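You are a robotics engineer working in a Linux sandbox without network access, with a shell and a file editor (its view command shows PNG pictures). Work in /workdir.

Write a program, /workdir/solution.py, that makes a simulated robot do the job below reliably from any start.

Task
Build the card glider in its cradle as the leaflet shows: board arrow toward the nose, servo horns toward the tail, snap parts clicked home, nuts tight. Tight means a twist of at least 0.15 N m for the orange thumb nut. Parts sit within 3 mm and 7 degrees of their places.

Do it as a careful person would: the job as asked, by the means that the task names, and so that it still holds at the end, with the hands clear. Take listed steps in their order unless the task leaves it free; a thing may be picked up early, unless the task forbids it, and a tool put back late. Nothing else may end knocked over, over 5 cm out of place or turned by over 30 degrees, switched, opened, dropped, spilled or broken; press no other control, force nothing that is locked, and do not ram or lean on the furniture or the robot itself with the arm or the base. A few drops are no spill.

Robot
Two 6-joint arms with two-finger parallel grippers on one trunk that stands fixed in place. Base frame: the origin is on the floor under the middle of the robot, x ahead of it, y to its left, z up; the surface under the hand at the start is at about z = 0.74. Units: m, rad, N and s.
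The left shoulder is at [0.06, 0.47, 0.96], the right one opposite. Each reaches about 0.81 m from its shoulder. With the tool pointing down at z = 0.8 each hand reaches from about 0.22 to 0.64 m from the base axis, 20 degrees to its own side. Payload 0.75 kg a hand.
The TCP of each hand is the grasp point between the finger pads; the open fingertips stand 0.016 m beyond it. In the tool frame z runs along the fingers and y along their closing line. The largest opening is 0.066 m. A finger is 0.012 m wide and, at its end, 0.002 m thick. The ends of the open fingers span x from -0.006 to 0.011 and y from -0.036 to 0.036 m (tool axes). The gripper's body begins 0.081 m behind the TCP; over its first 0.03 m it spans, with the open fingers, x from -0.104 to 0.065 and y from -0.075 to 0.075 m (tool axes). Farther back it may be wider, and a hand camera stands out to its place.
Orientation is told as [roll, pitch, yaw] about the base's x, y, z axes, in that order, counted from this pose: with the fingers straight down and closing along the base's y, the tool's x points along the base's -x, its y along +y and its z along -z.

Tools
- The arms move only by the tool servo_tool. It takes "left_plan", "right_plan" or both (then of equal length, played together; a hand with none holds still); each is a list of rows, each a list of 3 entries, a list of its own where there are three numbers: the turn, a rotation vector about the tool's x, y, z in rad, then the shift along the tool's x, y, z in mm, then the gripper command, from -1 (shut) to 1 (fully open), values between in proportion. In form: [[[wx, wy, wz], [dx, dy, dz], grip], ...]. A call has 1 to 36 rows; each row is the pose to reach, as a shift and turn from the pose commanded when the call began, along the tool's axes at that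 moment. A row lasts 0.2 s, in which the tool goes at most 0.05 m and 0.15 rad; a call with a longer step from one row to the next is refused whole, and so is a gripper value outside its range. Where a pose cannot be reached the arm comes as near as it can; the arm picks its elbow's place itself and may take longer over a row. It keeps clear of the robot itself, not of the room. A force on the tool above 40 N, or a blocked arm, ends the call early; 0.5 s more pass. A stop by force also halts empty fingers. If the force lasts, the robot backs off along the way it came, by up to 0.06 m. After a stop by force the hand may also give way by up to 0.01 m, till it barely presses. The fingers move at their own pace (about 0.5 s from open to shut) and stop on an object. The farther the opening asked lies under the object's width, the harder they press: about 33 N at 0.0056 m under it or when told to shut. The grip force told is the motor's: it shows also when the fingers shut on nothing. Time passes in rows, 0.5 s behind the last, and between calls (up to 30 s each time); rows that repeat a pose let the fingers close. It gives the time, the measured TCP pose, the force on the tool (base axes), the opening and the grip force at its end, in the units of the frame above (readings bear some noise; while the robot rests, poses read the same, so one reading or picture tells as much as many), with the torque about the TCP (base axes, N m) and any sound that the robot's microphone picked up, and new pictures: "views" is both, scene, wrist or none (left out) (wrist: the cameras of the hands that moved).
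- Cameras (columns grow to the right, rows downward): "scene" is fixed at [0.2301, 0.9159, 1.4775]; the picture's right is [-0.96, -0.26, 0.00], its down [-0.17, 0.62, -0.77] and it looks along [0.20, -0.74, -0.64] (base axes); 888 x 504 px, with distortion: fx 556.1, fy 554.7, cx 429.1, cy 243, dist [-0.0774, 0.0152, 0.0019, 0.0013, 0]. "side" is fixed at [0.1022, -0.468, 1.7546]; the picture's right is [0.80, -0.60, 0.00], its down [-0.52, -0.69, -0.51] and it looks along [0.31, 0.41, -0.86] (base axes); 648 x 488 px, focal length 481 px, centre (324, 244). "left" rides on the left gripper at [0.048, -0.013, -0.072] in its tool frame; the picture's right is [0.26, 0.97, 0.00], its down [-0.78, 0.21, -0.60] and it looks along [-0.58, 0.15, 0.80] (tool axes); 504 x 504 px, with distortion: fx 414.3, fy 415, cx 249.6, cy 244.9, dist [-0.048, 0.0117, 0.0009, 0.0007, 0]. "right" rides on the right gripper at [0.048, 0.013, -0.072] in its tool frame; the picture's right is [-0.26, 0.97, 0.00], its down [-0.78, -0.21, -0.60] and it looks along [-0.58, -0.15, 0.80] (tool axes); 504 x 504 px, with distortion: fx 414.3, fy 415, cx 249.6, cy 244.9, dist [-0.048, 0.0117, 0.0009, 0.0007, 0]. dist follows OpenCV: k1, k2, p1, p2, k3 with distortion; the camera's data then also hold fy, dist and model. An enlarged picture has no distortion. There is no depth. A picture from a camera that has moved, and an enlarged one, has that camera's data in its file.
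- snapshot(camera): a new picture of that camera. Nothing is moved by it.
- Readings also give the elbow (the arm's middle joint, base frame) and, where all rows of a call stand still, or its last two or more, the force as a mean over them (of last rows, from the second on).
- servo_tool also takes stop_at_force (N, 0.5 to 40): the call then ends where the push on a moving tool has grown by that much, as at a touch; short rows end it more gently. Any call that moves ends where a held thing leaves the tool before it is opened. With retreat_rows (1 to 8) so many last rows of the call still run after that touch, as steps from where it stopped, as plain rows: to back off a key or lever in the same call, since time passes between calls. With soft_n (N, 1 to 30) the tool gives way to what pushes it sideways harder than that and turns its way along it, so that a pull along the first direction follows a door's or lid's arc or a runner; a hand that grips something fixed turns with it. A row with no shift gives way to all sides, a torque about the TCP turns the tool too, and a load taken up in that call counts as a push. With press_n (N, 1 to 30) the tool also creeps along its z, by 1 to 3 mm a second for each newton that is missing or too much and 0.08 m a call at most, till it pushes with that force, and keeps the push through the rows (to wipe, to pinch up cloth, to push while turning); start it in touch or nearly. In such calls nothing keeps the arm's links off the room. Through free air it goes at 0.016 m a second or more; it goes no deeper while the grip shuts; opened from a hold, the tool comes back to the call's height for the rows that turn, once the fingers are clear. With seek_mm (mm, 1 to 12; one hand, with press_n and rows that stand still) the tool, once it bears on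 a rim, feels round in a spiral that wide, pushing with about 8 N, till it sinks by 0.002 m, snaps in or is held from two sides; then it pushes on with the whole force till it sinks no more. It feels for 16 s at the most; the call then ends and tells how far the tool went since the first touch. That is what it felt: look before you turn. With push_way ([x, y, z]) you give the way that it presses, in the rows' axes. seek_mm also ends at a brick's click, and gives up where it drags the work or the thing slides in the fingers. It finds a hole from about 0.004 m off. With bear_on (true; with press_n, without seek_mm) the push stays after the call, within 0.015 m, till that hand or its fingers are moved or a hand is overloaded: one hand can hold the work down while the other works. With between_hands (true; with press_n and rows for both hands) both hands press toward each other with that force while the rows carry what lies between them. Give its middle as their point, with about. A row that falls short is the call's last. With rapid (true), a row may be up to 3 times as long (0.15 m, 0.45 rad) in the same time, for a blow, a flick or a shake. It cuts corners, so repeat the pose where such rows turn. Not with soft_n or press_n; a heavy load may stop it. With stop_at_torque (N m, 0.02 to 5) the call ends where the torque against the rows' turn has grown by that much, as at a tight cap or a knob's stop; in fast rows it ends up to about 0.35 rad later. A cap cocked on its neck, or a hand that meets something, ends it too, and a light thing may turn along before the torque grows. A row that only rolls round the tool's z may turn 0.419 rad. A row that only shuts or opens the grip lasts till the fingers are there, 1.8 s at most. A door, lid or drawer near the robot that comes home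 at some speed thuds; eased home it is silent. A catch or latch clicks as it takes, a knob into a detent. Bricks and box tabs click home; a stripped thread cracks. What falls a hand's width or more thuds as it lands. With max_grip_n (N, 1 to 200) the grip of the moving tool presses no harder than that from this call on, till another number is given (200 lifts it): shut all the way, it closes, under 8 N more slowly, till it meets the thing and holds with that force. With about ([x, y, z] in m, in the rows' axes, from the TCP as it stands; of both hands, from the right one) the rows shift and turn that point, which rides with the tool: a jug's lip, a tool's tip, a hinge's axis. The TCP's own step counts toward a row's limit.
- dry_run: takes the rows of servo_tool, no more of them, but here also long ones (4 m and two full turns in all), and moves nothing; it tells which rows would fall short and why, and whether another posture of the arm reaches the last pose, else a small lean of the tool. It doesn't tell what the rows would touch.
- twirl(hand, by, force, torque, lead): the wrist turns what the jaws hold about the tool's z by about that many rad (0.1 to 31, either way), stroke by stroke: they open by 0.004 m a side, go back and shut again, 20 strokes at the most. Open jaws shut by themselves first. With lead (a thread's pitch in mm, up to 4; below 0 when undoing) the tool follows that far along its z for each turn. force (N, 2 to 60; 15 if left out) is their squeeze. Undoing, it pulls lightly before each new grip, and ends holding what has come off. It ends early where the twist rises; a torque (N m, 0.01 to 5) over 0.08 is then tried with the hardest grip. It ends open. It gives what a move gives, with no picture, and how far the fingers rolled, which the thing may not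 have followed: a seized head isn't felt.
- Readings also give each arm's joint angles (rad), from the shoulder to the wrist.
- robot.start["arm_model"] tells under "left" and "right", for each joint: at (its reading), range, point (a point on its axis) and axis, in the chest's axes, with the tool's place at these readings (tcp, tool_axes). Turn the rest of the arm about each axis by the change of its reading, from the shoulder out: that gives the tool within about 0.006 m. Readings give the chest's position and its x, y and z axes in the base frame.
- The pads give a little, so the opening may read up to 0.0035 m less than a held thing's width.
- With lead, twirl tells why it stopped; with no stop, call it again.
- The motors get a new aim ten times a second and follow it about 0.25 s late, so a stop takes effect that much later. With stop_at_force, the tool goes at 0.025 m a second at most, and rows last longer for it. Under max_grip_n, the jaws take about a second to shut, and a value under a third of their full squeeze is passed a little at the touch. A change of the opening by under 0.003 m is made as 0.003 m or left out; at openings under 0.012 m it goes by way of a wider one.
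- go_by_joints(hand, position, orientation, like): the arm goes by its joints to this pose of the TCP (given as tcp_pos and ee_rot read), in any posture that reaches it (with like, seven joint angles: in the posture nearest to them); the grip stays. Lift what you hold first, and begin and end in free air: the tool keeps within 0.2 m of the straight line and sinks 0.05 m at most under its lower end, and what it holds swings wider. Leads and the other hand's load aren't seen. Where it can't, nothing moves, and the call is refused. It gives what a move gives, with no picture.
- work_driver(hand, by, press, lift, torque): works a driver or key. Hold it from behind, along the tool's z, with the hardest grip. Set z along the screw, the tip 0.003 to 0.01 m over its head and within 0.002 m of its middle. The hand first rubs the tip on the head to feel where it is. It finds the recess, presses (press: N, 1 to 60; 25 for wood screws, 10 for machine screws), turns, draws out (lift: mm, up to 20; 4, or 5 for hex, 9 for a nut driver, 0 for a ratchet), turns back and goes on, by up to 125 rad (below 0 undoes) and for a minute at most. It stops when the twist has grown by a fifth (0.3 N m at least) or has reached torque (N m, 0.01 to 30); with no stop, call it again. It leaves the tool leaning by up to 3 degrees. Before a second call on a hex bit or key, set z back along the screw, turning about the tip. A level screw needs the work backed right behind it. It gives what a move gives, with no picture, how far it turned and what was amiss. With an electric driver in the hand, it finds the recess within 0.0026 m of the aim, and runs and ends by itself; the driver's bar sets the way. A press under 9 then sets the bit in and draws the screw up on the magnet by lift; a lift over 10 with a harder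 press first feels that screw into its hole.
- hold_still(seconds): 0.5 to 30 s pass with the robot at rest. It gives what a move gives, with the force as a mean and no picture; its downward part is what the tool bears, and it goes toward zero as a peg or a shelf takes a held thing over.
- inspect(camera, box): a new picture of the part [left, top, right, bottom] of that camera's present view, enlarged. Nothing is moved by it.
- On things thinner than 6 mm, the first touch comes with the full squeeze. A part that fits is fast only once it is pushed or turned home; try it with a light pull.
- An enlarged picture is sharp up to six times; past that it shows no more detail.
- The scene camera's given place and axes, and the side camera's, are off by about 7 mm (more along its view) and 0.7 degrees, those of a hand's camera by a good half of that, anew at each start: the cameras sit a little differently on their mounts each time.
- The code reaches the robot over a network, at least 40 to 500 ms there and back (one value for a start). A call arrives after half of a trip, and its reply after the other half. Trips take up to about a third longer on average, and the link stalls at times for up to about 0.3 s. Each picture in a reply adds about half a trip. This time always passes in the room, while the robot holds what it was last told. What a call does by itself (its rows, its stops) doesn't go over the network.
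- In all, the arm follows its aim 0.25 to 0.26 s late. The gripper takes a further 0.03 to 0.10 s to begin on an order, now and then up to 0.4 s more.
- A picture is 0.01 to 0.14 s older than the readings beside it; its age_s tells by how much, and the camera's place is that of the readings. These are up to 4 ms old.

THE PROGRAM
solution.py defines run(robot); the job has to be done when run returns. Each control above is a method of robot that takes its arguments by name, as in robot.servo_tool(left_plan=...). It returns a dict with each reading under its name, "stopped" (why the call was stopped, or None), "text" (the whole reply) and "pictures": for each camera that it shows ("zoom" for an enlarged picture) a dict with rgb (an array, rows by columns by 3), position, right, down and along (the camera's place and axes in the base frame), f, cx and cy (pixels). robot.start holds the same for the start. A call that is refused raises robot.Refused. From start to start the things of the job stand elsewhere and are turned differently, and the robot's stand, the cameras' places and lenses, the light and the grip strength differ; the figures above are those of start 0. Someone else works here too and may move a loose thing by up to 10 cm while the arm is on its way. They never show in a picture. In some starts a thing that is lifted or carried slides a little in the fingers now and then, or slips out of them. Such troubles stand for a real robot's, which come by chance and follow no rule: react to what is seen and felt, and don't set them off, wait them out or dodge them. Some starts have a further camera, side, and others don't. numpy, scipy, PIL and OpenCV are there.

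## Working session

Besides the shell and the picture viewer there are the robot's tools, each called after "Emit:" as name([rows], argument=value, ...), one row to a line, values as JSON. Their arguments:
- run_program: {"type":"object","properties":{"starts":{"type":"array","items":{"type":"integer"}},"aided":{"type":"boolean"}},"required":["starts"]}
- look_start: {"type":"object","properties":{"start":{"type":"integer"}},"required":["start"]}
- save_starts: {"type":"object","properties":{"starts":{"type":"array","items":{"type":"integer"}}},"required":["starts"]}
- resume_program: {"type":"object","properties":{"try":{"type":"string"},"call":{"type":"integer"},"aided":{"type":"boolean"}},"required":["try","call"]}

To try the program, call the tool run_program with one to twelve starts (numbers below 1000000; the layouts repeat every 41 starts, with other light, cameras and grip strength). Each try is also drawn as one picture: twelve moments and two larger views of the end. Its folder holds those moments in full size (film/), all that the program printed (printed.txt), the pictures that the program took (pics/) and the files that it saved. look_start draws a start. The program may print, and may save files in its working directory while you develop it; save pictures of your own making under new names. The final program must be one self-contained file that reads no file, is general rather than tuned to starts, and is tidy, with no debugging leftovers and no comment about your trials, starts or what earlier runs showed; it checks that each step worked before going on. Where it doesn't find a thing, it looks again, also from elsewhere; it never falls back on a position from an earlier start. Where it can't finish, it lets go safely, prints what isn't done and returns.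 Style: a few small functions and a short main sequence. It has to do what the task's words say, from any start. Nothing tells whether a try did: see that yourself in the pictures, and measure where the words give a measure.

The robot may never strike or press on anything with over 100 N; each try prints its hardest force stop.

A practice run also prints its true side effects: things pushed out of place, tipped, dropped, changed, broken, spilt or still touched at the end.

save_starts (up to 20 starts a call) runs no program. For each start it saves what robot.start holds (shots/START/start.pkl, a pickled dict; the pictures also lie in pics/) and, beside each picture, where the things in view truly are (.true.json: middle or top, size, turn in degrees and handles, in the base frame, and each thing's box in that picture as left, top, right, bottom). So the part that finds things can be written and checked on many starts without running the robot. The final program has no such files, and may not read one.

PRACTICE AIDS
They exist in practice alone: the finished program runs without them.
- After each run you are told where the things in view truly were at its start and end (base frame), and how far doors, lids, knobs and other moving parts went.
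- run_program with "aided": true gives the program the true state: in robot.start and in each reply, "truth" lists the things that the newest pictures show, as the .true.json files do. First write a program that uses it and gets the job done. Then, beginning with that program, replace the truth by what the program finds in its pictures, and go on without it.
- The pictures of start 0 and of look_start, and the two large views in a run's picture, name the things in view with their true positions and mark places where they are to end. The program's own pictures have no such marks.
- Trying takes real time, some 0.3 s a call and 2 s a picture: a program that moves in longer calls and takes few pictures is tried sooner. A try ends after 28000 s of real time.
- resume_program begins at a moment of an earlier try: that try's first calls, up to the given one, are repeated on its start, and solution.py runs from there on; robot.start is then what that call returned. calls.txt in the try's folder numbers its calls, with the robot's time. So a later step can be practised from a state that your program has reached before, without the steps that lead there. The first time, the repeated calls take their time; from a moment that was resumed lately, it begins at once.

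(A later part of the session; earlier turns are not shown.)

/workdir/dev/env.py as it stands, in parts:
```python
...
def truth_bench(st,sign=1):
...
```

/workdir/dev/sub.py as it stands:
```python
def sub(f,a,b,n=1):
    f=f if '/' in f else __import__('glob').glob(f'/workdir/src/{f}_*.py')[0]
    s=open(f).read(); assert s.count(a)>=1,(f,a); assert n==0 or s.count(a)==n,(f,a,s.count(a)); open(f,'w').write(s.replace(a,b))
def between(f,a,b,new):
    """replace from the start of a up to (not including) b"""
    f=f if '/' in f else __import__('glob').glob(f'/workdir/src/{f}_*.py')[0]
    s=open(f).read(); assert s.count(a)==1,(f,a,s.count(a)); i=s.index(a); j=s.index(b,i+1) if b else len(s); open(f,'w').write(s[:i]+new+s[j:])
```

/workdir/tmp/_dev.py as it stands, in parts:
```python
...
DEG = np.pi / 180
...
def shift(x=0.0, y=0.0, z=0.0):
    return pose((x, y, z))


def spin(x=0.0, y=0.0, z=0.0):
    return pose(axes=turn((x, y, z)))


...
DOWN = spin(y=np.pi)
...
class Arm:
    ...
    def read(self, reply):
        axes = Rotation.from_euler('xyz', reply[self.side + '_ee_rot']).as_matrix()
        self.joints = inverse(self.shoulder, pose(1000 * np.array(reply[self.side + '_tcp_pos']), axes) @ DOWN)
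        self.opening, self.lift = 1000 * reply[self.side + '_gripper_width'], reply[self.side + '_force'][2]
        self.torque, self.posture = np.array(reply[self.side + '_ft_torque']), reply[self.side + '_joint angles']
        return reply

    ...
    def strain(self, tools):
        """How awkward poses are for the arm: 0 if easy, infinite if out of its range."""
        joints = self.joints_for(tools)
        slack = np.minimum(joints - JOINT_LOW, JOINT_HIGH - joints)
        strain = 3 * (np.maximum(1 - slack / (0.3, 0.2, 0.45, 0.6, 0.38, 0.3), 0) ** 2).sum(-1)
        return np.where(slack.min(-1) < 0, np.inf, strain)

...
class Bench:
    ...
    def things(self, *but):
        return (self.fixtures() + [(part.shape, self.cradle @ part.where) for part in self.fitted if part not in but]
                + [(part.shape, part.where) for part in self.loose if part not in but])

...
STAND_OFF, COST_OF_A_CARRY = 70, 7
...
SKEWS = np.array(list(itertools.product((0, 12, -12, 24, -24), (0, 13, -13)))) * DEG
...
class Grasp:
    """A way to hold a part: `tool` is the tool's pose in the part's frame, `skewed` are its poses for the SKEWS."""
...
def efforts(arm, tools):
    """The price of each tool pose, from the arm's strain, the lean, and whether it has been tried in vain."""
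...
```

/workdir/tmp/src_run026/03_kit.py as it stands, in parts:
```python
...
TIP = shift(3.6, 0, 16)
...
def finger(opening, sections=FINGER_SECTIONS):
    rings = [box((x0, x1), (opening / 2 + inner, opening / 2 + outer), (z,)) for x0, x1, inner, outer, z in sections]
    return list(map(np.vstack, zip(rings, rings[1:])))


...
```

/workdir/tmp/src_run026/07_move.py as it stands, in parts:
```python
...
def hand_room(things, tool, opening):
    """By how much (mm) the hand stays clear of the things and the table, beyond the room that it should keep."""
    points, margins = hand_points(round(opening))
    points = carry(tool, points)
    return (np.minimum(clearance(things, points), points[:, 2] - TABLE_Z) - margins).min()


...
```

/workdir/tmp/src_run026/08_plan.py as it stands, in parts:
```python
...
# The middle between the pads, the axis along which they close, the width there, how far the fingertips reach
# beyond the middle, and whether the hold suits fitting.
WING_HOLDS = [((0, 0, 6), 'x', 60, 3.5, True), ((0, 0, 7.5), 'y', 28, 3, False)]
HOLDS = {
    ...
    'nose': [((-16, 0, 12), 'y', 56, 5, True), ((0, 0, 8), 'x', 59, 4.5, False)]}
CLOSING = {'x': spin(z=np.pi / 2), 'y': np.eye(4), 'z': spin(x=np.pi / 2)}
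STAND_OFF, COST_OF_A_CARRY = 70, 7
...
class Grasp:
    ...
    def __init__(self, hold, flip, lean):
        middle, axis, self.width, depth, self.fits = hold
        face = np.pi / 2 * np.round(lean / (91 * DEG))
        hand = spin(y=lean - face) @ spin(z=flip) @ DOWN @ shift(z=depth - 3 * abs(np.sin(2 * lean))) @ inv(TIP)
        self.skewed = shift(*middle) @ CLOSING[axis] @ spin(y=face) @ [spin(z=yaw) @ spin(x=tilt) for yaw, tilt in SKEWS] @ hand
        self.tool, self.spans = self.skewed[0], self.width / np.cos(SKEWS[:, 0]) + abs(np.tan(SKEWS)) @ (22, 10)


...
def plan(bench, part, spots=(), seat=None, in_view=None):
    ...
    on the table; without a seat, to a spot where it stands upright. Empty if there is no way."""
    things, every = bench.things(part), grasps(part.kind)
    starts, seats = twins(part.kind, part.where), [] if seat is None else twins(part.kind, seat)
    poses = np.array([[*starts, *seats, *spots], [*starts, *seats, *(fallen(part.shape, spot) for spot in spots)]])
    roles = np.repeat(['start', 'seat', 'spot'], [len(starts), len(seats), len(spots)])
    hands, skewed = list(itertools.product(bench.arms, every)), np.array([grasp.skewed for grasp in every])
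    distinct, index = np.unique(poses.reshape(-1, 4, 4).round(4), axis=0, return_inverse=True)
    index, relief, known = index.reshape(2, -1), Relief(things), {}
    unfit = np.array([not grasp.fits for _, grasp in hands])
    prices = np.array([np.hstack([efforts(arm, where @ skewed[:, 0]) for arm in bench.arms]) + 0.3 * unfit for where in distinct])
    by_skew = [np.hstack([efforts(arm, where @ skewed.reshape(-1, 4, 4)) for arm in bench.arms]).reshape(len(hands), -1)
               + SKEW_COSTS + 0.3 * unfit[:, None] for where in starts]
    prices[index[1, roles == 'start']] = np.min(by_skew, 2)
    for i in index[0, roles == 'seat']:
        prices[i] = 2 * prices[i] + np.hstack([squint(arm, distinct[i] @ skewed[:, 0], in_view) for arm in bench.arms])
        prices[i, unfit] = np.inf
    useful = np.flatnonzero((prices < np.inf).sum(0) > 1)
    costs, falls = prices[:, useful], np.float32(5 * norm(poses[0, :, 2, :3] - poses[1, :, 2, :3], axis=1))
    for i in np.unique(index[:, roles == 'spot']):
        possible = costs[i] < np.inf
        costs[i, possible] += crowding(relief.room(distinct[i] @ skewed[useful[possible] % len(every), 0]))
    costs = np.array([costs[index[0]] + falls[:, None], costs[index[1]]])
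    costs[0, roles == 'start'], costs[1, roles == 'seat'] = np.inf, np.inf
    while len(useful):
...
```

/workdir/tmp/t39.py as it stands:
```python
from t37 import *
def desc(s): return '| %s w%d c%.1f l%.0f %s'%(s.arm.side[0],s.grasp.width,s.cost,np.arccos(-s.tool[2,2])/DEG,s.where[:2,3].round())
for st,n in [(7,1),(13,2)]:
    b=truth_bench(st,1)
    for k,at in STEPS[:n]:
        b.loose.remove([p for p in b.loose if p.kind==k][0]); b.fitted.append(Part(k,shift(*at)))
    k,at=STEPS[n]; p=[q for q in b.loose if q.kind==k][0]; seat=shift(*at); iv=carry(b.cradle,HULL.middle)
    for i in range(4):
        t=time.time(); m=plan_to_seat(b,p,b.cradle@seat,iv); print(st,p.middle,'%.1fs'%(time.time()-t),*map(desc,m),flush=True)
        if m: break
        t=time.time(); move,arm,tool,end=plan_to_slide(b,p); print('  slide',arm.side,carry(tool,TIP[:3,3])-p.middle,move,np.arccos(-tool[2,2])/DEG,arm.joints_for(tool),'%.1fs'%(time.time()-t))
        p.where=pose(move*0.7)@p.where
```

View /workdir/tmp/top7.png

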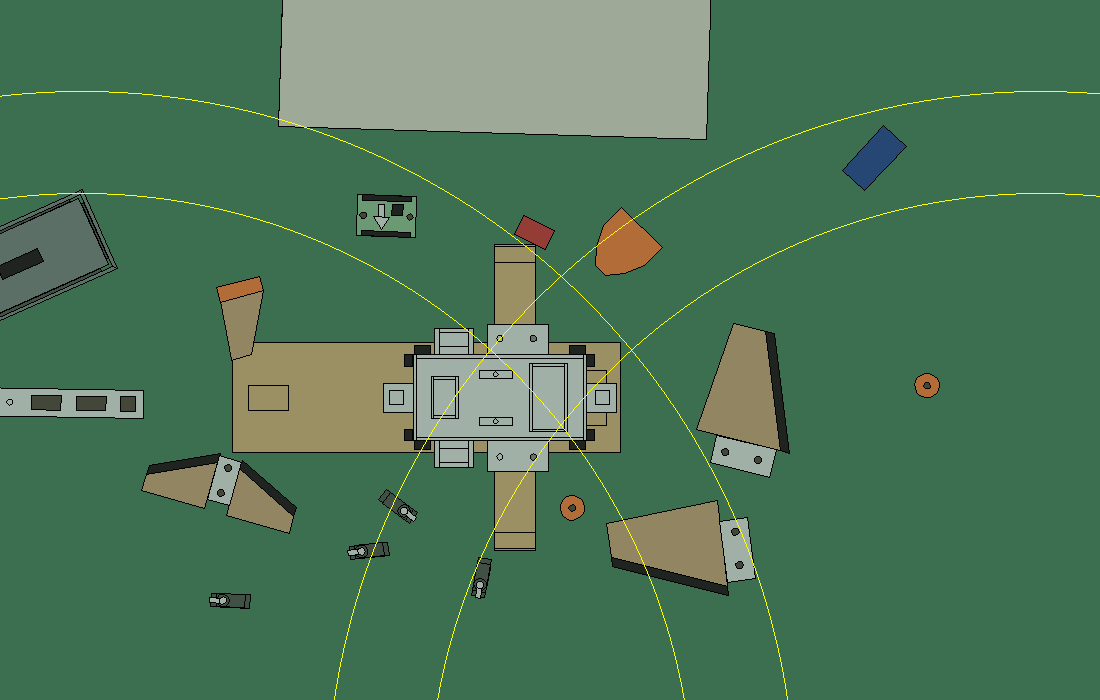

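View /workdir/tmp/b.png

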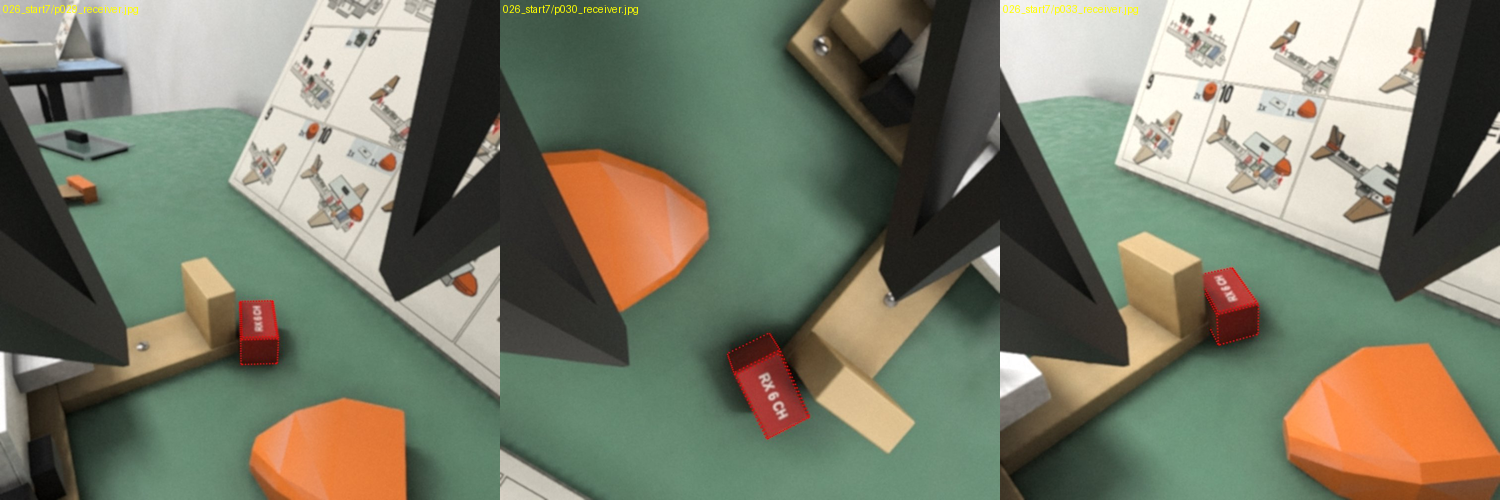

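```bash
cd /workdir; cat > tmp/t47.py <<'E'
from t37 import *
b=truth_bench(7,1); k='receiver'
p=[q for q in b.loose if q.kind==k][0]; th=b.things(p); rows=[]
print(p.where, p.shape.half, p.shape.middle)
holds=[((x,0,z),'y',34,d,False) for x in (-10,-7,7,10) for z,d in ((15,3.5),(16,2.5))]+[((0,y,z),'x',20,d,False) for y in (-12,12,-15,15,-18,18) for z,d in ((15,3.5),(16,2.5),(12,2.5))]
for h in holds:
  rows=[]
  for arm in b.arms:
    for flip in (0,np.pi):
      for lean in np.arange(-67.5,68,7.5):
        g=Grasp(h,flip,lean*DEG); tools=p.where@g.skewed; e=efforts(arm,tools)
        for s in np.flatnonzero(e<np.inf):
            op=min(g.spans[s]+6.2,66)
            rows.append((hand_room(th,tools[s],op),arm.side,SKEWS[s]/DEG,e[s],arm.strain(tools[s]@shift(z=-STAND_OFF)),np.arccos(-tools[s][2,2])/DEG))
  print(h)
  for r in sorted(rows,key=lambda r:-r[0])[:2]: print('      ',*map(fmt,r))
E
timeout 500 dev/py tmp/t47.py | cut -c1-160; cat src/07_move.py | sed -n 1,75p
```

```text
[[  0.91   0.42   0.   622.  ]
 [ -0.42   0.91   0.    26.  ]
 [  0.     0.     1.   740.  ]
 [  0.     0.     0.     1.  ]] [10. 17. 10.] [ 0.  0. 10.]
((-10, 0, 15), 'y', 34, 3.5, False)
       -5.21 left [  0. -13.] 9.29 inf 32.45
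       -6.05 left [-12. -13.] 4.47 0.5698431184767438 39.37
((-10, 0, 16), 'y', 34, 2.5, False)
       -4.93 left [  0. -13.] 8.98 inf 32.45
       -4.96 left [-24. -13.] 6.05 0.007021700529377092 39.37
((-7, 0, 15), 'y', 34, 3.5, False)
       -7.10 left [-24.   0.] 4.52 2.8737238674187617 45.00
       -7.22 left [ 24. -13.] 5.53 0.1583542284033969 39.37
((-7, 0, 16), 'y', 34, 2.5, False)
       -5.47 left [-24. -13.] 7.09 0.02972972333470967 39.37
       -6.41 left [-12. -13.] 4.88 0.4952007538128572 39.37
((7, 0, 15), 'y', 34, 3.5, False)
       -6.65 left [-12. -13.] 6.17 2.6650754780250643 46.45
       -7.38 left [-24.   0.] 6.00 2.298086516101438 45.00
((7, 0, 16), 'y', 34, 2.5, False)
       -6.41 left [  0. -13.] 7.41 0.8686389959979905 39.37
       -6.52 left [-12. -13.] 5.95 2.652567393566751 46.45
((10, 0, 15), 'y', 34, 3.5, False)
       -4.66 left [-24.   0.] 6.58 2.1749965076964917 45.00
       -7.06 left [0. 0.] 7.10 inf 52.50
((10, 0, 16), 'y', 34, 2.5, False)
       -5.13 left [-24.   0.] 6.31 2.163359557103711 45.00
       -7.36 left [-12. -13.] 6.40 2.5334639049270535 46.45
((0, -12, 15), 'x', 20, 3.5, False)
       -5.42 right [-12. -13.] 9.95 inf 46.45
       -7.90 right [  0. -13.] 9.07 inf 52.50
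((0, -12, 16), 'x', 20, 2.5, False)
       -5.02 right [-12. -13.] 9.63 inf 46.45
       -7.41 right [  0. -13.] 8.79 inf 52.50
((0, -12, 12), 'x', 20, 2.5, False)
       -4.95 right [-12. -13.] 10.01 inf 46.45
       -7.41 right [  0. -13.] 9.15 inf 52.50
((0, 12, 15), 'x', 20, 3.5, False)
((0, 12, 16), 'x', 20, 2.5, False)
((0, 12, 12), 'x', 20, 2.5, False)
((0, -15, 15), 'x', 20, 3.5, False)
       -3.25 right [-12. -13.] 9.33 inf 46.45
       -3.37 right [-12. -13.] 8.45 inf 46.45
((0, -15, 16), 'x', 20, 2.5, False)
       -0.11 right [  0. -13.] 7.90 2.465314748144154 46.45
       -2.70 right [-12. -13.] 9.06 inf 46.45
((0, -15, 12), 'x', 20, 2.5, False)
       -4.35 right [-12. -13.] 9.41 inf 46.45
       -6.15 right [  0. -13.] 8.69 inf 52.50
((0, 15, 15), 'x', 20, 3.5, False)
((0, 15, 16), 'x', 20, 2.5, False)
((0, 15, 12), 'x', 20, 2.5, False)
((0, -18, 15), 'x', 20, 3.5, False)
       1.71 right [  0. -13.] 7.57 2.5574772688729284 46.45
       -2.04 right [-12. -13.] 8.81 inf 46.45
((0, -18, 16), 'x', 20, 2.5, False)
       2.61 right [  0. -13.] 7.27 2.5471550586068945 46.45
       1.56 right [-12.   0.] 7.34 1.9349044165372984 45.00
((0, -18, 12), 'x', 20, 2.5, False)
       -0.60 right [  0. -13.] 7.62 2.6285673532005545 46.45
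       -4.28 right [-24.   0.] 7.91 inf 45.00
((0, 18, 15), 'x', 20, 3.5, False)
((0, 18, 16), 'x', 20, 2.5, False)
((0, 18, 12), 'x', 20, 2.5, False)
# ---------------------------------------------------------------- getting about


def hand_room(things, tool, opening):
    """By how much (mm) the hand stays clear of the things and the table, beyond the room that it should keep."""
    points, margins = hand_points(round(opening))
    points = carry(tool, points)
    return (np.minimum(clearance(things, points), points[:, 2] - TABLE_Z) - margins).min()


def arm_room(things, arm, joints):
    """The same for the hand, the forearm and what is held."""
    tool = arm.tool_at(joints)
    elbow = (pose(arm.shoulder) @ spin(z=joints[0]) @ spin(y=joints[1] + ELBOW_OFFSET) @ shift(z=UPPER_ARM))[:3, 3]
    forearm = np.linspace(elbow, carry(tool, (0, 0, -HAND)), 10)
    rooms = [hand_room(things, tool, arm.opening), clearance(things[1:] or things, forearm).min() - 50]
    if arm.held:
        points = carry(tool @ arm.in_hand, arm.held.shape.points)
        rooms.append(min(clearance(things, points).min(), points[:, 2].min() - TABLE_Z))
    return min(rooms)


def way_out(things, arm, joints, length):
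    """The joint angles this far off, about upward or back along the fingers, that the roomiest straight way leads to."""
    tool = arm.tool_at(joints)
    slanted = [turn((0, 0, heading * DEG)) @ (slope, 0, 1) for slope in (0.35, 1) for heading in range(0, 360, 45)]
    goals = [pose(length * way) @ tool for way in unit(np.array([(0, 0, 1), -tool[:3, 2], *slanted]))]

    def tightness(end):
        return sum(np.exp(-arm_room(things, arm, between) / 6) for between in np.linspace(joints, end, 6)[1:])

    return min((arm.joints_for(goal) for goal in goals if arm.strain(goal) < np.inf), key=tightness, default=joints)


def raised(arm, joints, rise):
    wrist = carry(forward(arm.shoulder, joints), (0, 0, -HAND)) - arm.shoulder
    angle = min(rise / norm(wrist[:2]), joints[1] - JOINT_LOW[1])
    return np.clip(joints + (0, -angle, 0, 0, angle, 0), np.minimum(joints, JOINT_LOW), np.maximum(joints, JOINT_HIGH))


def travel(bench, arm, goal):
    """Takes a hand to a goal, with the other one out of its way."""
    for other in bench.arms:
        if other is not arm and not other.parked:
            park(bench, other)
    arm.parked = False
    swing(bench, arm, arm.joints_for(goal))


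def swing(bench, arm, goal):
    """Brings the hand into the open, lifts it as far as needed, swings it over, and lowers it to these joint angles."""
    things, paths = bench.things(), []
    start, end = (joints if arm_room(things, arm, joints) > 15 else way_out(things, arm, joints, 50) for joints in (arm.joints, goal))
    hub = arm.joints_for(shift(330, 330 * arm.sign, 1000) @ DOWN)
    hub[5] = (start[5] + end[5]) / 2
    wanted = min(arm_room(things, arm, start) - 2, arm_room(things, arm, end) - 2, 20)
    for by_hub, rise in [(False, 0), (False, 35), (False, 70), (False, 120), (True, 40), (True, 120), (False, 220), (True, 220)]:
        path = [start, raised(arm, start, rise), *[hub] * by_hub, raised(arm, end, rise), end]
        room = min(arm_room(things, arm, joints) for a, b in zip(path, path[1:])
                   for joints in np.linspace(a, b, int(abs((b - a) * (30, 30, 30, 12, 12, 8)).max()) + 2))
        paths.append((room, [arm.joints, *path, goal]))
        if room > wanted:
            break
    room, path = max(paths, key=lambda entry: entry[0])
    log('swing', arm.side, by_hub, rise, 'room', room, 'wanted', wanted, 'out', start is not arm.joints, end is not goal)  #D
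    if room < min(wanted, 2):
        raise Trouble(f'no clear way for the {arm.side} arm')
    arm.follow([b for a, b in zip(path, path[1:]) if norm(b - a) > 0.001] or [goal])


def park(bench, arm):
    swing(bench, arm, arm.joints_for(shift(300, 520 * arm.sign, 1000) @ DOWN))
    arm.parked = True
```

```bash
cd /workdir; grep -n "fits" src/*.py | cut -c1-160; dev/py - <<'E'
from sub import *
import re
p='src/08_plan.py'; s=open(p).read()
a=s.index('WING_HOLDS ='); b=s.index('CLOSING =')
blk=s[a:b].replace(', True)',', 0)').replace(', False)',', 0.3)')
s=s[:a]+blk+s[b:]
open(p,'w').write(s)
sub('08',"# beyond the middle, and whether the hold suits fitting.","# beyond the middle, and the hold's price; only the holds that cost nothing suit fitting.")
sub('08',"*[((0, y, 15), 'x', 20, 3.5, 0.3) for y in (12, -12)]],","*[((0, y, 15), 'x', 20, 3.5, 0.3) for y in (12, -12)],\n                 *[((0, y, 16), 'x', 20, 2.5, abs(y) - 11) for y in (15, -15, 17, -17)]],")
sub('08',"depth, self.fits = hold","depth, self.price = hold")
sub('08',"unfit = np.array([not grasp.fits for _, grasp in hands])","extra = np.array([grasp.price for _, grasp in hands])")
sub('08',"+ 0.3 * unfit for where in distinct","+ extra for where in distinct")
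sub('08',"+ 0.3 * unfit[:, None]","+ extra[:, None]")
sub('08',"prices[i, unfit] = np.inf","prices[i, extra > 0] = np.inf")
E
sed -n 1,22p src/08_plan.py; python dev/build.py -; timeout 500 dev/py tmp/t39.py | cut -c1-200; cat dev/build.py
```

```text
src/01_math.py:1:"""Builds the card glider: finds the kit with the hand cameras, then fits its parts in the leaflet's order."""
src/04_see.py:189:def best_fit(fits):
src/04_see.py:190:    return max(fits, key=lambda fit: fit.score)
src/08_plan.py:33:        middle, axis, self.width, depth, self.fits = hold
src/08_plan.py:189:    unfit = np.array([not grasp.fits for _, grasp in hands])
# ---------------------------------------------------------------- choosing how to take a part

# The middle between the pads, the axis along which they close, the width there, how far the fingertips reach
# beyond the middle, and the hold's price; only the holds that cost nothing suit fitting.
WING_HOLDS = [((0, 0, 6), 'x', 60, 3.5, 0), ((0, 0, 7.5), 'y', 28, 3, 0.3)]
HOLDS = {
    'board': [((0, 0, 6.5), 'x', 40, 3.5, 0), *[((0, y, 6.5), 'x', 40, 3.5, 0.3) for y in (17, -17)],
              *[((x, 0, 7), 'y', 48, 3.5, 0.3) for x in (17.5, -17.5)]],
    'receiver': [((0, 0, 13.5), 'x', 20, 5, 0), ((0, 0, 13.5), 'y', 34, 5, 0),
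                 *[((0, y, 15), 'x', 20, 3.5, 0.3) for y in (12, -12)],
                 *[((0, y, 16), 'x', 20, 2.5, abs(y) - 11) for y in (15, -15, 17, -17)]],
    'battery': [((0, 0, 14), 'x', 30, 5, 0), ((0, 0, 14), 'y', 60, 5, 0),
                *[((0, y, 14), 'x', 30, 5, 0.3) for y in (18, -18)]],
    'boom': [((66, 0, 13), 'y', 28, 5, 0), *[((x, 0, 13), 'y', 28, 5, 0.3) for x in (20, -35)],
             *[((x, y, 11), 'z', 22, 4.5, 0.3) for x in (5, -25, 45) for y in (9, -9)]],
    'servo': [((2, 0, 25), 'y', 13, 3.5, 0), ((2, 0, 15), 'y', 13, 4, 0.3), ((0, 0, 20), 'x', 38, 4, 0.3)],
    'tailplane': [((0, 0, 7.5), 'y', 22, 3, 0), ((0, 0, 6), 'x', 44, 3.5, 0)],
    'fin': [((0, 0, 8), 'y', 18, 4, 0), ((0, 0, 7.5), 'x', 44, 4, 0), *[((0, y, 7), 'z', 14, 2.5, 0.3) for y in (6, -6)]],
    'left wing': WING_HOLDS, 'right wing': WING_HOLDS,
    'nut': [((0, 0, 12), 'y', 24, 4, 0)],
    'hatch': [((0, 0, 15), 'y', 14, 5, 0), ((0, 0, 15), 'x', 44, 5, 0)],
    'nose': [((-16, 0, 12), 'y', 56, 5, 0), ((0, 0, 8), 'x', 59, 4.5, 0.3)]}
2120 lines
7 [622.  26. 750.] 6.7s | r w20 c16.0 l46 [622.  26.] | r w20 c5.7 l45 [ 390. -100.] | l w20 c2.6 l23 [ 390. -100.] | l w20 c1.6 l23 [460. 114.]
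13 [594. -29. 751.] 10.1s
  slide right [ 3.43  1.94 14.08] [ -8.68 -49.24   0.  ] 38.000000000000014 [ 0.73  1.07  0.9  -0.26  0.54  0.39] 30.3s
13 [587.92 -63.47 751.  ] 5.4s | r w30 c8.8 l32 [588. -63.] | r w30 c2.1 l30 [410. -38.]
"""usage: build.py [devmain]  -> solution.py (final when no argument)"""
import sys,glob,re
def source(dev):
    s=''.join(open(f).read() for f in sorted(glob.glob('/workdir/src/*.py')))
    if not dev: s=''.join(l for l in s.splitlines(True) if not l.rstrip().endswith('#D'))
    return s
if __name__=='__main__':
    dev=len(sys.argv)>1
    s=source(dev)
    if dev:
        s="import os\nfor _k in ('OMP_NUM_THREADS','OPENBLAS_NUM_THREADS'): os.environ[_k]='1'\n"+s+open('/workdir/dev/hooks.py').read()
        if sys.argv[1]!='-': s+=open(sys.argv[1]).read()
    open('/workdir/solution.py','w').write(s.rstrip()+'\n'); compile(s,'solution.py','exec'); print(len(s.splitlines()),'lines')
```

Emit:
run_program(starts=[7], aided=true)

```text
start 7: the program ran to its end; ended at 919 s after 285 calls; force stops 2, the hardest at 40 N; side effects: none; picture: runs/027_start7/film.png
truly, at the start (base frame, m): glider battery middle [0.695, -0.307, 0.751], turned 47.0 degrees; glider receiver middle [0.622, 0.026, 0.75], turned -25.0 degrees; card tailplane middle [0.375, 0.331, 0.745], turned -16.0 degrees; glider servo middle [0.353, 0.159, 0.757], turned 53.0 degrees; glider servo middle [0.31, 0.189, 0.757], turned -84.0 degrees; glider servo middle [0.283, 0.078, 0.757], turned -11.0 degrees; glider servo middle [0.261, 0.325, 0.757], turned -92.0 degrees; left card wing middle [0.457, -0.188, 0.745], turned -104.0 degrees; right card wing middle [0.308, -0.118, 0.745], turned -173.0 degrees; glider control board middle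 [0.638, 0.171, 0.745], turned 178.0 degrees; glider tail boom middle [0.455, 0.494, 0.762], turned -91.0 degrees; card tail fin middle [0.538, 0.309, 0.75], turned -75.0 degrees; glider nose middle [0.606, -0.059, 0.752], turned 136.0 degrees; clear glider hatch middle [0.591, 0.53, 0.751], turned -66.0 degrees; orange thumb nut middle [0.472, -0.359, 0.749], turned -111.0 degrees; orange thumb nut middle [0.352, -0.011, 0.749], turned 152.0 degrees
truly, at the end (base frame, m): glider battery middle [0.695, -0.307, 0.751], turned 47.0 degrees; glider receiver middle [0.63, 0.031, 0.75], turned -11.0 degrees; card tailplane middle [0.375, 0.331, 0.745], turned -16.0 degrees; glider servo middle [0.353, 0.159, 0.757], turned 53.0 degrees; glider servo middle [0.31, 0.189, 0.757], turned -84.0 degrees; glider servo middle [0.283, 0.078, 0.757], turned -11.0 degrees; glider servo middle [0.261, 0.325, 0.757], turned -92.0 degrees; left card wing middle [0.457, -0.188, 0.745], turned -104.0 degrees; right card wing middle [0.308, -0.118, 0.745], turned -173.0 degrees; glider control board middle [0.46, 0.064, 0.779], turned -89.0 degrees; glider tail boom middle [0.455, 0.494, 0.762], turned -91.0 degrees; card tail fin middle [0.538, 0.309, 0.75], turned -75.0 degrees; glider nose middle [0.609, -0.078, 0.752], turned 134.0 degrees; clear glider hatch middle [0.591, 0.53, 0.751], turned -66.0 degrees; orange thumb nut middle [0.472, -0.359, 0.749], turned -111.0 degrees; orange thumb nut middle [0.352, -0.011, 0.749], turned 152.0 degrees
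Stopped: the receiver is out of reach.
Not done: receiver, battery, boom, servo, servo, servo, servo, tailplane, fin, left wing, right wing, nut, nut, hatch, nose
```

```bash
cd /workdir; awk 'NR>=92' runs/027_start7/log.txt | grep -vE "swing|lettering|cradle right|CHECKP" | cut -c1-190 | head -130
```

```text
  52 p021   174s LOOSE missing [] [('receiver', array([ -1.75, -12.17,   0.13,  -1.48,   0.3 ])), ('nose', array([ -3.35, -12.  ,   1.18,  -1.15,   0.17]))]
  54 p022   180s closely board 0.78 level [0.48 0.78 0.78 0.78] lean [0.56 0.78 0.78 0.78] [-0.22 0.63 -0.92 | 0.04 0.80 -0.06] up [-0.01  0.    1.  ] truth [  2.25 -10.46  -0.97  -0.57   0.
  54 p022   180s PLAN board | left w40 o66 c6.7 lean 30 at [640. 161.] | left w40 o54 c1.5 lean 30 at [459.  56.]
  57 p023   192s again board 0.81 [0.30 -0.56 -1.14 | -0.37 -0.25 0.02] 4.07
  57 p023   192s turned board 0.44 [-0.26 6.11 -0.77 | -0.73 -0.32 -0.03] 1.83
  60 p024   196s again board 0.82 [0.02 -0.06 0.09 | -0.07 -0.06 0.02] 4.68
  61 p024   199s    close 14 [0.71 -0.03 0.88 | 0.14 -0.15 -0.06] [-21.5, 7.4, 3.8]
  62 p024   200s    close 0 [1.27 0.55 1.44 | 0.11 -0.08 -0.07] [-22.1, 8.2, 4.8]
  63 p024   202s    close 0 [1.15 0.14 1.34 | 0.10 -0.08 -0.12] [-11.4, 5.1, 4.0]
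  64 p024   204s    close 0 [1.05 -0.15 0.94 | 0.11 -0.08 -0.12] [-11.3, 4.6, 5.1]
  65 p024   205s    close 0 [1.40 -0.01 -0.27 | 0.16 -0.22 -0.03] [7.5, -2.3, 2.1]
  66 p024   207s    close 0 [0.16 -0.34 -0.87 | 0.00 0.22 0.12] [-8.8, 3.3, 2.8]
  67 p024   209s shut 39.00 40 [-0.08 -0.04 0.94 | -0.12 -0.09 -0.21]
  69 p025   212s held board 0.34 617 [-0.27 0.04 0.27 | 1.08 -0.04 -0.86]
  69 p025   212s held board 0.76 559 [-8.81 0.05 -4.67 | 1.12 -0.07 -0.90]
  73 p026   227s cradle left 0.71 728 [-0.20 0.30 -0.15 | -0.28 -0.03 -0.10] prior 2.06
  73 p026   227s base 0.73 780 [-0.01 -0.02 -0.02 | 0.10 -0.03 0.04] shifted 0.73 [-0.01 -0.02 -0.02 | 0.10 -0.03 0.04]
  73 p026   227s held board 0.68 563 [0.06 -0.01 0.12 | -0.26 0.01 -0.07]
  73 p026   227s OFF [0.61 -0.96 31.72 | -0.08 0.02 0.03]
  75 p027   232s cradle left 0.67 647 [-0.24 -0.00 0.03 | 0.13 0.07 -0.01] prior 1.89
  75 p027   232s base 0.66 758 [-0.01 0.02 -0.00 | -0.10 -0.02 0.01] shifted 0.66 [-0.01 0.02 -0.00 | -0.11 -0.02 0.01]
  75 p027   232s held board 0.69 562 [0.01 -0.02 -0.04 | 0.01 -0.02 0.06]
  75 p027   232s OFF [0.10 0.23 13.17 | -0.02 -0.05 0.04]
  75 p027   232s    lower [0.23 -0.11 13.17 | -0.05 0.02 0.04] lead -7 [0.1, -1.4, 3.6]
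  76 p027   236s    lower [0.02 0.55 9.95 | 0.05 0.07 -0.00] lead -7 [-0.5, -0.3, 4.3]
  77 p027   238s    lower [0.01 0.83 7.83 | 0.16 0.07 0.06] lead -9 [-1.3, 0.9, 4.1]
  78 p027   240s    lower [-0.13 0.80 6.90 | 0.11 0.24 0.09] lead -8 [-1.5, 2.0, 4.9]
  79 p027   241s    lower [-0.44 0.87 4.07 | 0.31 0.23 -0.01] lead -11 [-4.0, 5.6, 4.8]
  80 p027   243s    lower [0.94 -1.07 3.59 | -0.58 -0.20 0.13] lead -5 [0.4, -2.2, 3.8]
  81 p027   245s    lower [0.93 -0.82 1.37 | -0.24 -0.17 -0.35] lead -3 [-5.6, 9.3, 6.1]
  82 p027   246s    lower [1.03 -0.79 1.37 | -0.29 -0.16 -0.21] lead -0 [-6.9, 10.4, 6.9]
  82 p027   246s HEIGHT board 1.37
  83 p027   248s    push 5 [460.56  55.68 774.27] [2.6, -4.0, 7.7]
  84 p027   250s    push 10 [460.27  56.06 774.2 ] [1.2, 0.0, 12.3]
  85 p027   252s    >> servo_tool None heard: snap
  85 p027   252s    push 15 [459.79  56.33 773.15] [5.7, -5.9, 18.6]
  90 p028   259s cradle left 0.67 1199 [-0.36 -0.02 -0.00 | -0.08 -0.07 -0.01] prior 1.81
  90 p028   259s base 0.68 1245 [0.00 -0.01 0.00 | 0.16 0.02 -0.01] shifted 0.68 [0.00 -0.01 0.00 | 0.16 0.02 -0.01]
  90 p028   259s FINAL board 0.76 0.76 [0.07 0.09 0.08 | 0.08 -0.10 0.74] [0.07 0.09 0.10 | 0.08 -0.09 0.74]
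  94 p029   274s closely receiver 0.65 level [0.65 0.65 0.65 0.65] lean [0.65 0.65 0.65 0.65] [0.31 0.55 0.07 | 0.44 -1.18 179.96] up [ 0.   -0.01  1.  ] truth [ -2.26 -12.39   0.2   -1.51  
  94 p029   274s again nose 0.87 [0.08 -0.98 -1.43 | -0.26 -0.06 0.20] 2.86
  94 p029   274s PLAN receiver | right w20 o31 c12.7 lean 44 at [620.  14.] | right w20 o34 c6.2 lean 45 at [ 390. -100.] | left w20 o34 c1.8 lean 30 at [ 390. -100.] | left w20 o23 c4.0 lea
  97 p030   290s again receiver 0.63 [-0.68 1.47 0.15 | 0.25 -0.15 0.32] 2.24
 100 p031   294s again receiver 0.65 [0.05 -0.10 -0.28 | 0.30 -0.03 0.06] 2.45
 101 p031   297s    close 14 [-0.32 -0.48 1.09 | -0.27 -0.06 -0.06] [-16.8, -11.3, 6.4]
 102 p031   298s    close 0 [-0.47 -0.63 1.56 | -0.30 -0.20 0.05] [-18.9, -13.3, 6.3]
 103 p031   300s    close 0 [-0.25 -0.30 1.50 | -0.17 -0.32 0.27] [-13.5, -9.5, 7.7]
 104 p031   302s shut 0.00 20 [0.77 0.00 -1.33 | -0.07 0.06 -0.44]
 106 p031   306s TROUBLE the fingers missed the receiver
 110 p032   316s closely receiver 0.65 level [0.61 0.62 0.65 0.65] lean [0.61 0.62 0.65 0.65] [5.85 5.53 -0.66 | -0.58 0.12 15.36] up [ 0.   -0.01  1.  ] truth [ -1.54 -11.48  -0.62  -0.76  
 110 p032   316s again nose 0.87 [0.27 0.71 0.01 | -0.13 -0.10 0.22] 2.87
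 110 p032   316s PLAN receiver
 110 p032   316s SLIDE receiver right [-1.93 -5.48 13.93] [  8.68 -49.24   0.  ] 50.00
 113 p033   343s again receiver 0.58 [-0.21 1.14 0.99 | -0.00 -0.19 0.13] 2.08
 115 p033   347s    down [-0.54 1.05 8.65 | -0.03 0.12 0.12] [-18.8, -11.2, 7.3]
 116 p033   349s    down [-1.08 0.79 5.91 | -0.25 0.22 0.20] [-14.8, -9.8, 6.8]
 117 p033   350s    down [0.40 1.43 5.53 | 0.03 -0.18 0.04] [2.4, -0.4, 2.0]
 118 p033   352s    down [0.91 1.29 5.68 | 0.11 -0.38 -0.02] [-0.8, -0.2, 3.9]
 119 p033   354s    down [1.15 1.62 4.54 | 0.26 -0.48 0.06] [-1.2, 0.3, 5.2]
 120 p033   355s    down [0.03 0.21 1.21 | -0.24 -0.17 0.06] [1.2, 2.0, 2.7]
 121 p033   357s    down [-0.16 0.05 -0.51 | -0.36 -0.13 0.01] [-15.9, -8.9, 8.6]
 122 p033   360s    slid [9.06 -48.69 -2.05 | -3.46 2.83 -0.03] [20.6, 12.0, -11.6]
 129 p034   377s cradle left 0.75 304 [0.14 0.32 -0.94 | 0.24 -0.02 -0.11] prior 2.03
 129 p034   377s closely receiver 0.00 level [0. 0. 0. 0.] lean [] [-633.76 -79.57 -739.85 | 0.65 0.14 10.63] up [0. 0. 1.] truth [-629.  -29. -740.   10.    0.]
 129 p034   377s TROUBLE the receiver is not where it was
 131 p035   381s   blob orange [187.68 376.55] 452.01 [('nut', 0.27)]
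 131 p035   381s   blob black [ 53.63 482.66] 1582.74 [('hatch', 0.0)]
 131 p035   381s   stray receiver [303.81 330.12] 133.16 0 0.00
 133 p036   387s   blob orange [ 78.47 323.99] 673.76 [('nut', 0.36)]
 133 p036   387s   stray receiver [212.7  327.32] 233.45 0 0.42
 135 p037   393s   blob red [351.17 287.69] 673.08 [('receiver', 0.66)]
 135 p037   393s   blob orange [303.96 382.4 ] 290.38 [('nut', 0.23)]
 135 p037   393s   blob orange [151.08 465.04] 635.83 [('nut', 0.69)]
 137 p038   398s cradle left 0.79 338 [0.37 0.06 -0.29 | 0.11 -0.02 -0.00] prior 1.86
 137 p038   398s closely receiver 0.73 level [0.72 0.73 0.73 0.73] lean [0.73 0.73 0.73 0.73] [-0.04 0.51 0.13 | -0.22 -0.10 0.11] up [-0. -0.  1.] truth [ -1.47 -10.44  -0.12  -0.75   0.06]
 137 p038   398s again nose 0.80 [-14.79 10.27 0.19 | 0.54 0.14 -1.74] 2.88
 137 p038   398s PLAN receiver
 137 p038   398s SLIDE receiver right [-1.53 -5.87 13.82] [-25.  -43.3   0. ] 50.00
 140 p039   425s again receiver 0.64 [-0.23 0.46 -0.64 | -0.19 -0.01 0.10] 2.25
 142 p039   430s    down [0.14 -0.40 8.03 | 0.11 -0.02 0.02] [-20.4, -15.2, 5.4]
 143 p039   431s    down [0.34 -0.21 6.73 | 0.11 -0.02 0.02] [-19.0, -15.0, 5.6]
 144 p039   433s    down [0.54 -0.11 6.73 | 0.11 -0.02 0.02] [-8.0, -5.5, 4.4]
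 145 p039   434s    down [0.17 -0.57 2.71 | -0.03 0.16 0.02] [-18.1, -15.9, 5.7]
 146 p039   436s    down [0.36 -0.31 0.73 | 0.04 0.07 0.03] [-18.4, -14.6, 6.5]
 147 p039   438s    down [0.78 -0.08 1.03 | 0.12 -0.02 0.03] [-11.1, -9.1, 5.9]
 148 p039   439s    down [1.48 0.17 0.28 | 0.25 -0.29 -0.05] [-18.4, -13.6, 6.5]
 149 p039   441s    down [2.02 0.77 0.71 | 0.43 -0.51 -0.04] [2.1, 1.6, 3.7]
 150 p039   443s    down [1.99 1.12 0.22 | 0.72 -0.57 -0.07] [-9.3, -8.1, 6.2]
 151 p039   444s    down [2.21 0.80 0.13 | 0.69 -0.60 -0.12] [-9.1, -8.1, 6.4]
 152 p039   446s    down [1.41 1.90 -0.00 | 0.70 -0.57 0.19] [1.4, 1.6, 6.0]
 153 p039   448s    down [2.08 1.03 -0.16 | 0.45 -0.79 0.04] [-8.4, -6.8, 9.7]
 154 p039   451s    slid [-25.15 -43.36 -3.94 | -5.59 6.95 0.16] [18.2, 14.4, -11.0]
 159 p040   458s closely receiver 0.49 level [0.36 0.43 0.49 0.49] lean [0.32 0.42 0.49 0.49] [-7.91 -38.03 1.31 | 1.10 0.18 89.84] up [0.01 0.01 1.  ] truth [-11.81 -18.29   0.83  89.18   0
 159 p040   458s again nose 0.81 [-0.42 0.66 -0.37 | -0.11 -0.05 0.23] 3.41
 159 p040   458s PLAN receiver
 159 p040   458s SLIDE receiver right [ 2.11  2.59 13.72] [-25.  -43.3   0. ] 48.00
 162 p041   497s again receiver 0.45 [-16.57 1.12 -0.23 | -0.31 -0.31 0.39] 1.29
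 164 p041   502s    >> servo_tool stopped in row 9 (right hand): the force on the tool passed its limit at 40 N (the readings are from after the stop); the commanded pose is now the measured
 165 p041   503s TROUBLE the right arm was stopped on its way
 170 p042   517s cradle left 0.77 449 [-0.05 -0.24 -0.13 | 0.05 -0.00 -0.13] prior 1.81
 170 p042   517s closely receiver 0.67 level [0.67 0.67 0.67 0.67] lean [0.67 0.67 0.67 0.67] [7.47 7.26 -0.81 | 0.19 0.99 89.82] up [0. 0. 1.] truth [ -1.68 -11.    -0.68  -0.61   0.08]
 170 p042   517s again nose 0.79 [0.08 0.05 -0.19 | 0.21 0.05 -0.26] 2.77
 170 p042   517s PLAN receiver
 170 p042   517s SLIDE receiver right [-2.02 -5.59 13.93] [-25.  -43.3   0. ] 52.00
 173 p043   541s again receiver 0.67 [0.14 2.08 0.17 | 0.51 -0.16 0.20] 2.43
 175 p043   545s    down [-0.36 1.14 8.97 | -0.02 -0.15 0.10] [-11.8, -6.8, 6.3]
 176 p043   547s    down [-0.43 2.28 8.91 | 0.21 -0.15 0.30] [-8.4, -5.9, 6.5]
 177 p043   549s    down [0.16 0.25 6.30 | -0.11 -0.28 -0.06] [-8.3, -5.1, 5.4]
 178 p043   550s    down [-0.54 0.36 4.57 | -0.29 -0.22 -0.05] [-8.2, -3.4, 5.9]
 179 p043   552s    down [-0.87 -0.06 0.36 | -0.42 -0.02 0.11] [-16.5, -9.5, 7.5]
 180 p043   555s    slid [-24.05 -43.23 -3.20 | -7.13 5.88 0.26] [17.8, 12.2, -10.8]
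 185 p044   562s closely receiver 0.64 level [0.63 0.62 0.63 0.63] lean [0.64 0.63 0.64 0.64] [14.93 43.58 -0.96 | -1.30 1.28 -0.13] up [-0.02 -0.01  1.  ] truth [ -2.43 -10.94  -0.27  -1.54
 185 p044   562s again nose 0.81 [0.06 0.10 0.21 | -0.11 -0.07 0.23] 3.37
 185 p044   562s PLAN receiver
 185 p044   562s SLIDE receiver right [-1.94 -1.49 13.95] [-25.  -43.3   0. ] 50.00
 188 p045   588s again receiver 0.58 [-0.09 1.86 0.12 | -0.69 0.10 0.17] 2.09
 190 p045   593s    down [0.43 -0.74 8.53 | 0.08 -0.14 0.09] [-18.6, -13.9, 6.9]
 191 p045   595s    down [0.27 0.57 7.75 | 0.17 -0.22 0.09] [-19.1, -11.9, 6.9]
 192 p045   596s    down [0.24 0.94 8.17 | 0.29 -0.26 0.14] [-19.0, -11.7, 8.8]
 193 p045   598s    down [1.07 2.08 10.65 | 0.56 -0.56 0.24] [-8.1, -5.7, 7.0]
 194 p045   600s    down [2.79 0.79 10.33 | 0.49 -0.64 -0.34] [-1.6, -1.7, 7.0]
 195 p045   601s    down [0.91 0.80 9.05 | 0.18 -0.38 -0.12] [-13.2, -6.8, 9.7]
 196 p045   603s    down [0.88 0.37 8.63 | 0.09 -0.31 -0.07] [-23.6, -16.0, 13.1]
 197 p045   604s    down [0.90 0.56 8.82 | 0.08 -0.31 -0.08] [-21.3, -14.6, 14.1]
 198 p045   606s    down [1.40 1.27 9.58 | 0.31 -0.49 -0.06] [-8.8, -6.4, 12.7]
 199 p045   608s    down [-0.68 -0.32 5.07 | -0.12 0.08 -0.20] [-31.3, -21.1, 16.8]
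 200 p045   611s    slid [-24.31 -45.27 -3.66 | -7.35 5.89 -0.46] [14.6, 10.3, -9.4]
 206 p046   624s closely receiver 0.64 level [0.34 0.4  0.64 0.64] lean [0.33 0.39 0.64 0.64] [16.28 47.72 0.33 | 0.95 -0.11 0.06] up [-0.02 -0.01  1.  ] truth [ -1.9  -10.41  -0.73  -0.32  
 206 p046   624s again nose 0.81 [-0.09 -0.29 -0.28 | -0.20 -0.06 0.02] 3.44
 206 p046   624s PLAN receiver
```

```bash
cd /workdir; cat > tmp/t48.py <<'E'
from t37 import *
b=truth_bench(7,1); k='receiver'
p=[q for q in b.loose if q.kind==k][0]; th=b.things(p); arm=b.arms[0]; print(arm.side)
print(finger(20)[0].round(1))
for x,z in [(7,15),(10,15),(12,15),(14,15),(14,17),(12,13),(16,13),(-8,17),(-10,17),(0,18)]:
  rows=[]
  for flip in (0,np.pi):
    for lean in np.arange(-56,57,2):
      if abs(lean)<28: continue
      for yaw in (-36,-30,-24,-12,0):
        for tilt in (-13,0,13):
            hand = spin(y=lean*DEG) @ spin(z=flip) @ DOWN @ shift(z=0.5) @ inv(TIP)
            tool=p.where@shift(x,0,z)@spin(z=yaw*DEG)@spin(x=tilt*DEG)@hand
            e=efforts(arm,tool[None])[0]
            if e<np.inf and arm.strain(tool@shift(z=-STAND_OFF))<np.inf:
                span=34/np.cos(yaw*DEG)+22*abs(np.tan(yaw*DEG))+10*abs(np.tan(tilt*DEG))
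                rows.append((hand_room(th,tool,span+6),hand_room(th,tool,40),flip,lean,yaw,tilt,e))
  print(x,z)
  for r in sorted(rows,key=lambda r:-r[0])[:3]: print('      ',*map(fmt,r))
E
timeout 550 dev/py tmp/t48.py | cut -c1-160; grep -n "CRADLE =" -A8 src/03_kit.py | cut -c1-200
```

```text
left
[[ -1.4  10.   16. ]
 [ -1.4  11.8  16. ]
 [  8.6  10.   16. ]
 [  8.6  11.8  16. ]
 [-14.7  13.7 -22.1]
 [-14.7  28.4 -22.1]
 [ 16.3  13.7 -22.1]
 [ 16.3  28.4 -22.1]]
7 15
       -0.24 -6.62 0 -46 -30 0 6.34
       -0.24 -6.23 0 -44 -30 0 6.95
       -1.90 -6.69 0 -48 -30 0 6.11
10 15
       -1.22 -7.84 0 -46 -30 0 7.07
       -1.53 -6.00 0 -40 -30 13 7.15
       -1.54 -6.01 0 -42 -30 13 6.60
12 15
       -1.58 -5.81 0 -42 -30 13 7.04
       -2.07 -8.48 0 -48 -30 0 7.12
       -2.49 -6.28 0 -44 -24 0 7.35
14 15
       -2.20 -6.46 0 -46 -24 0 7.31
       -2.82 -8.91 0 -50 -30 0 7.32
       -2.90 -6.92 0 -42 -30 13 7.54
14 17
       -1.82 -6.92 0 -42 -30 13 7.37
       -2.20 -6.46 0 -46 -24 0 7.14
       -2.81 -9.10 0 -48 -30 0 7.44
12 13
       -2.07 -8.48 0 -48 -30 0 7.29
       -3.19 -6.38 0 -46 -24 0 7.03
       -3.33 -5.81 0 -42 -30 13 7.20
16 13
       -3.09 -9.62 0 -52 -30 0 7.82
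       -3.95 -3.95 0 -46 -12 -13 7.93
       -6.41 -9.92 3.14 -44 -36 13 7.44
-8 17
       0.16 -1.98 3.14 -38 -36 0 5.98
       0.13 -4.54 0 -50 -36 -13 6.91
       -1.02 -4.28 0 -52 -36 -13 6.30
-10 17
       2.50 -1.08 0 -38 -36 0 6.77
       -1.16 -1.16 3.14 -36 -36 0 6.72
       -1.58 -1.58 3.14 -38 -36 0 5.36
0 18
       2.80 -5.44 0 -44 -36 0 6.33
       2.44 -5.52 0 -46 -36 0 5.65
       1.96 -5.46 0 -48 -36 0 5.30
76:CRADLE = Shape(**HULL.by_colour, **STAND.by_colour)
77-LEAFLET = Shape(paper=[np.vstack([box((0, 3), both(210), (4,)), box((152, 155), both(210), (268,))]),
78-                       box((0, 190), both(210), (0, 4))])
79-PLATFORM = Shape(black=[box((-200, 176), both(590), (780, 838)),
80-                        *mirrored(round_solid(60, 470, (85, 838), (85, 1000)))])
81-HAND_BODY = Shape(black=[box((-25, 32), both(76), (-112, -81)), box((-106, -20), both(32), (-160, -98)),
82-                         box((38, 68), both(26), (-92, -60)), box(both(45), both(45), (-245, -112))])
83-FINGER_SECTIONS = [(-1.4, 8.6, 0, 1.8, 16), (-14.7, 16.3, 3.7, 18.4, -22.1), (-22.3, 22.5, 5.8, 24.6, -44),
84-                   (-25, 27, 6, 24, -52), (-19, 19, 7, 24, -81)]
```

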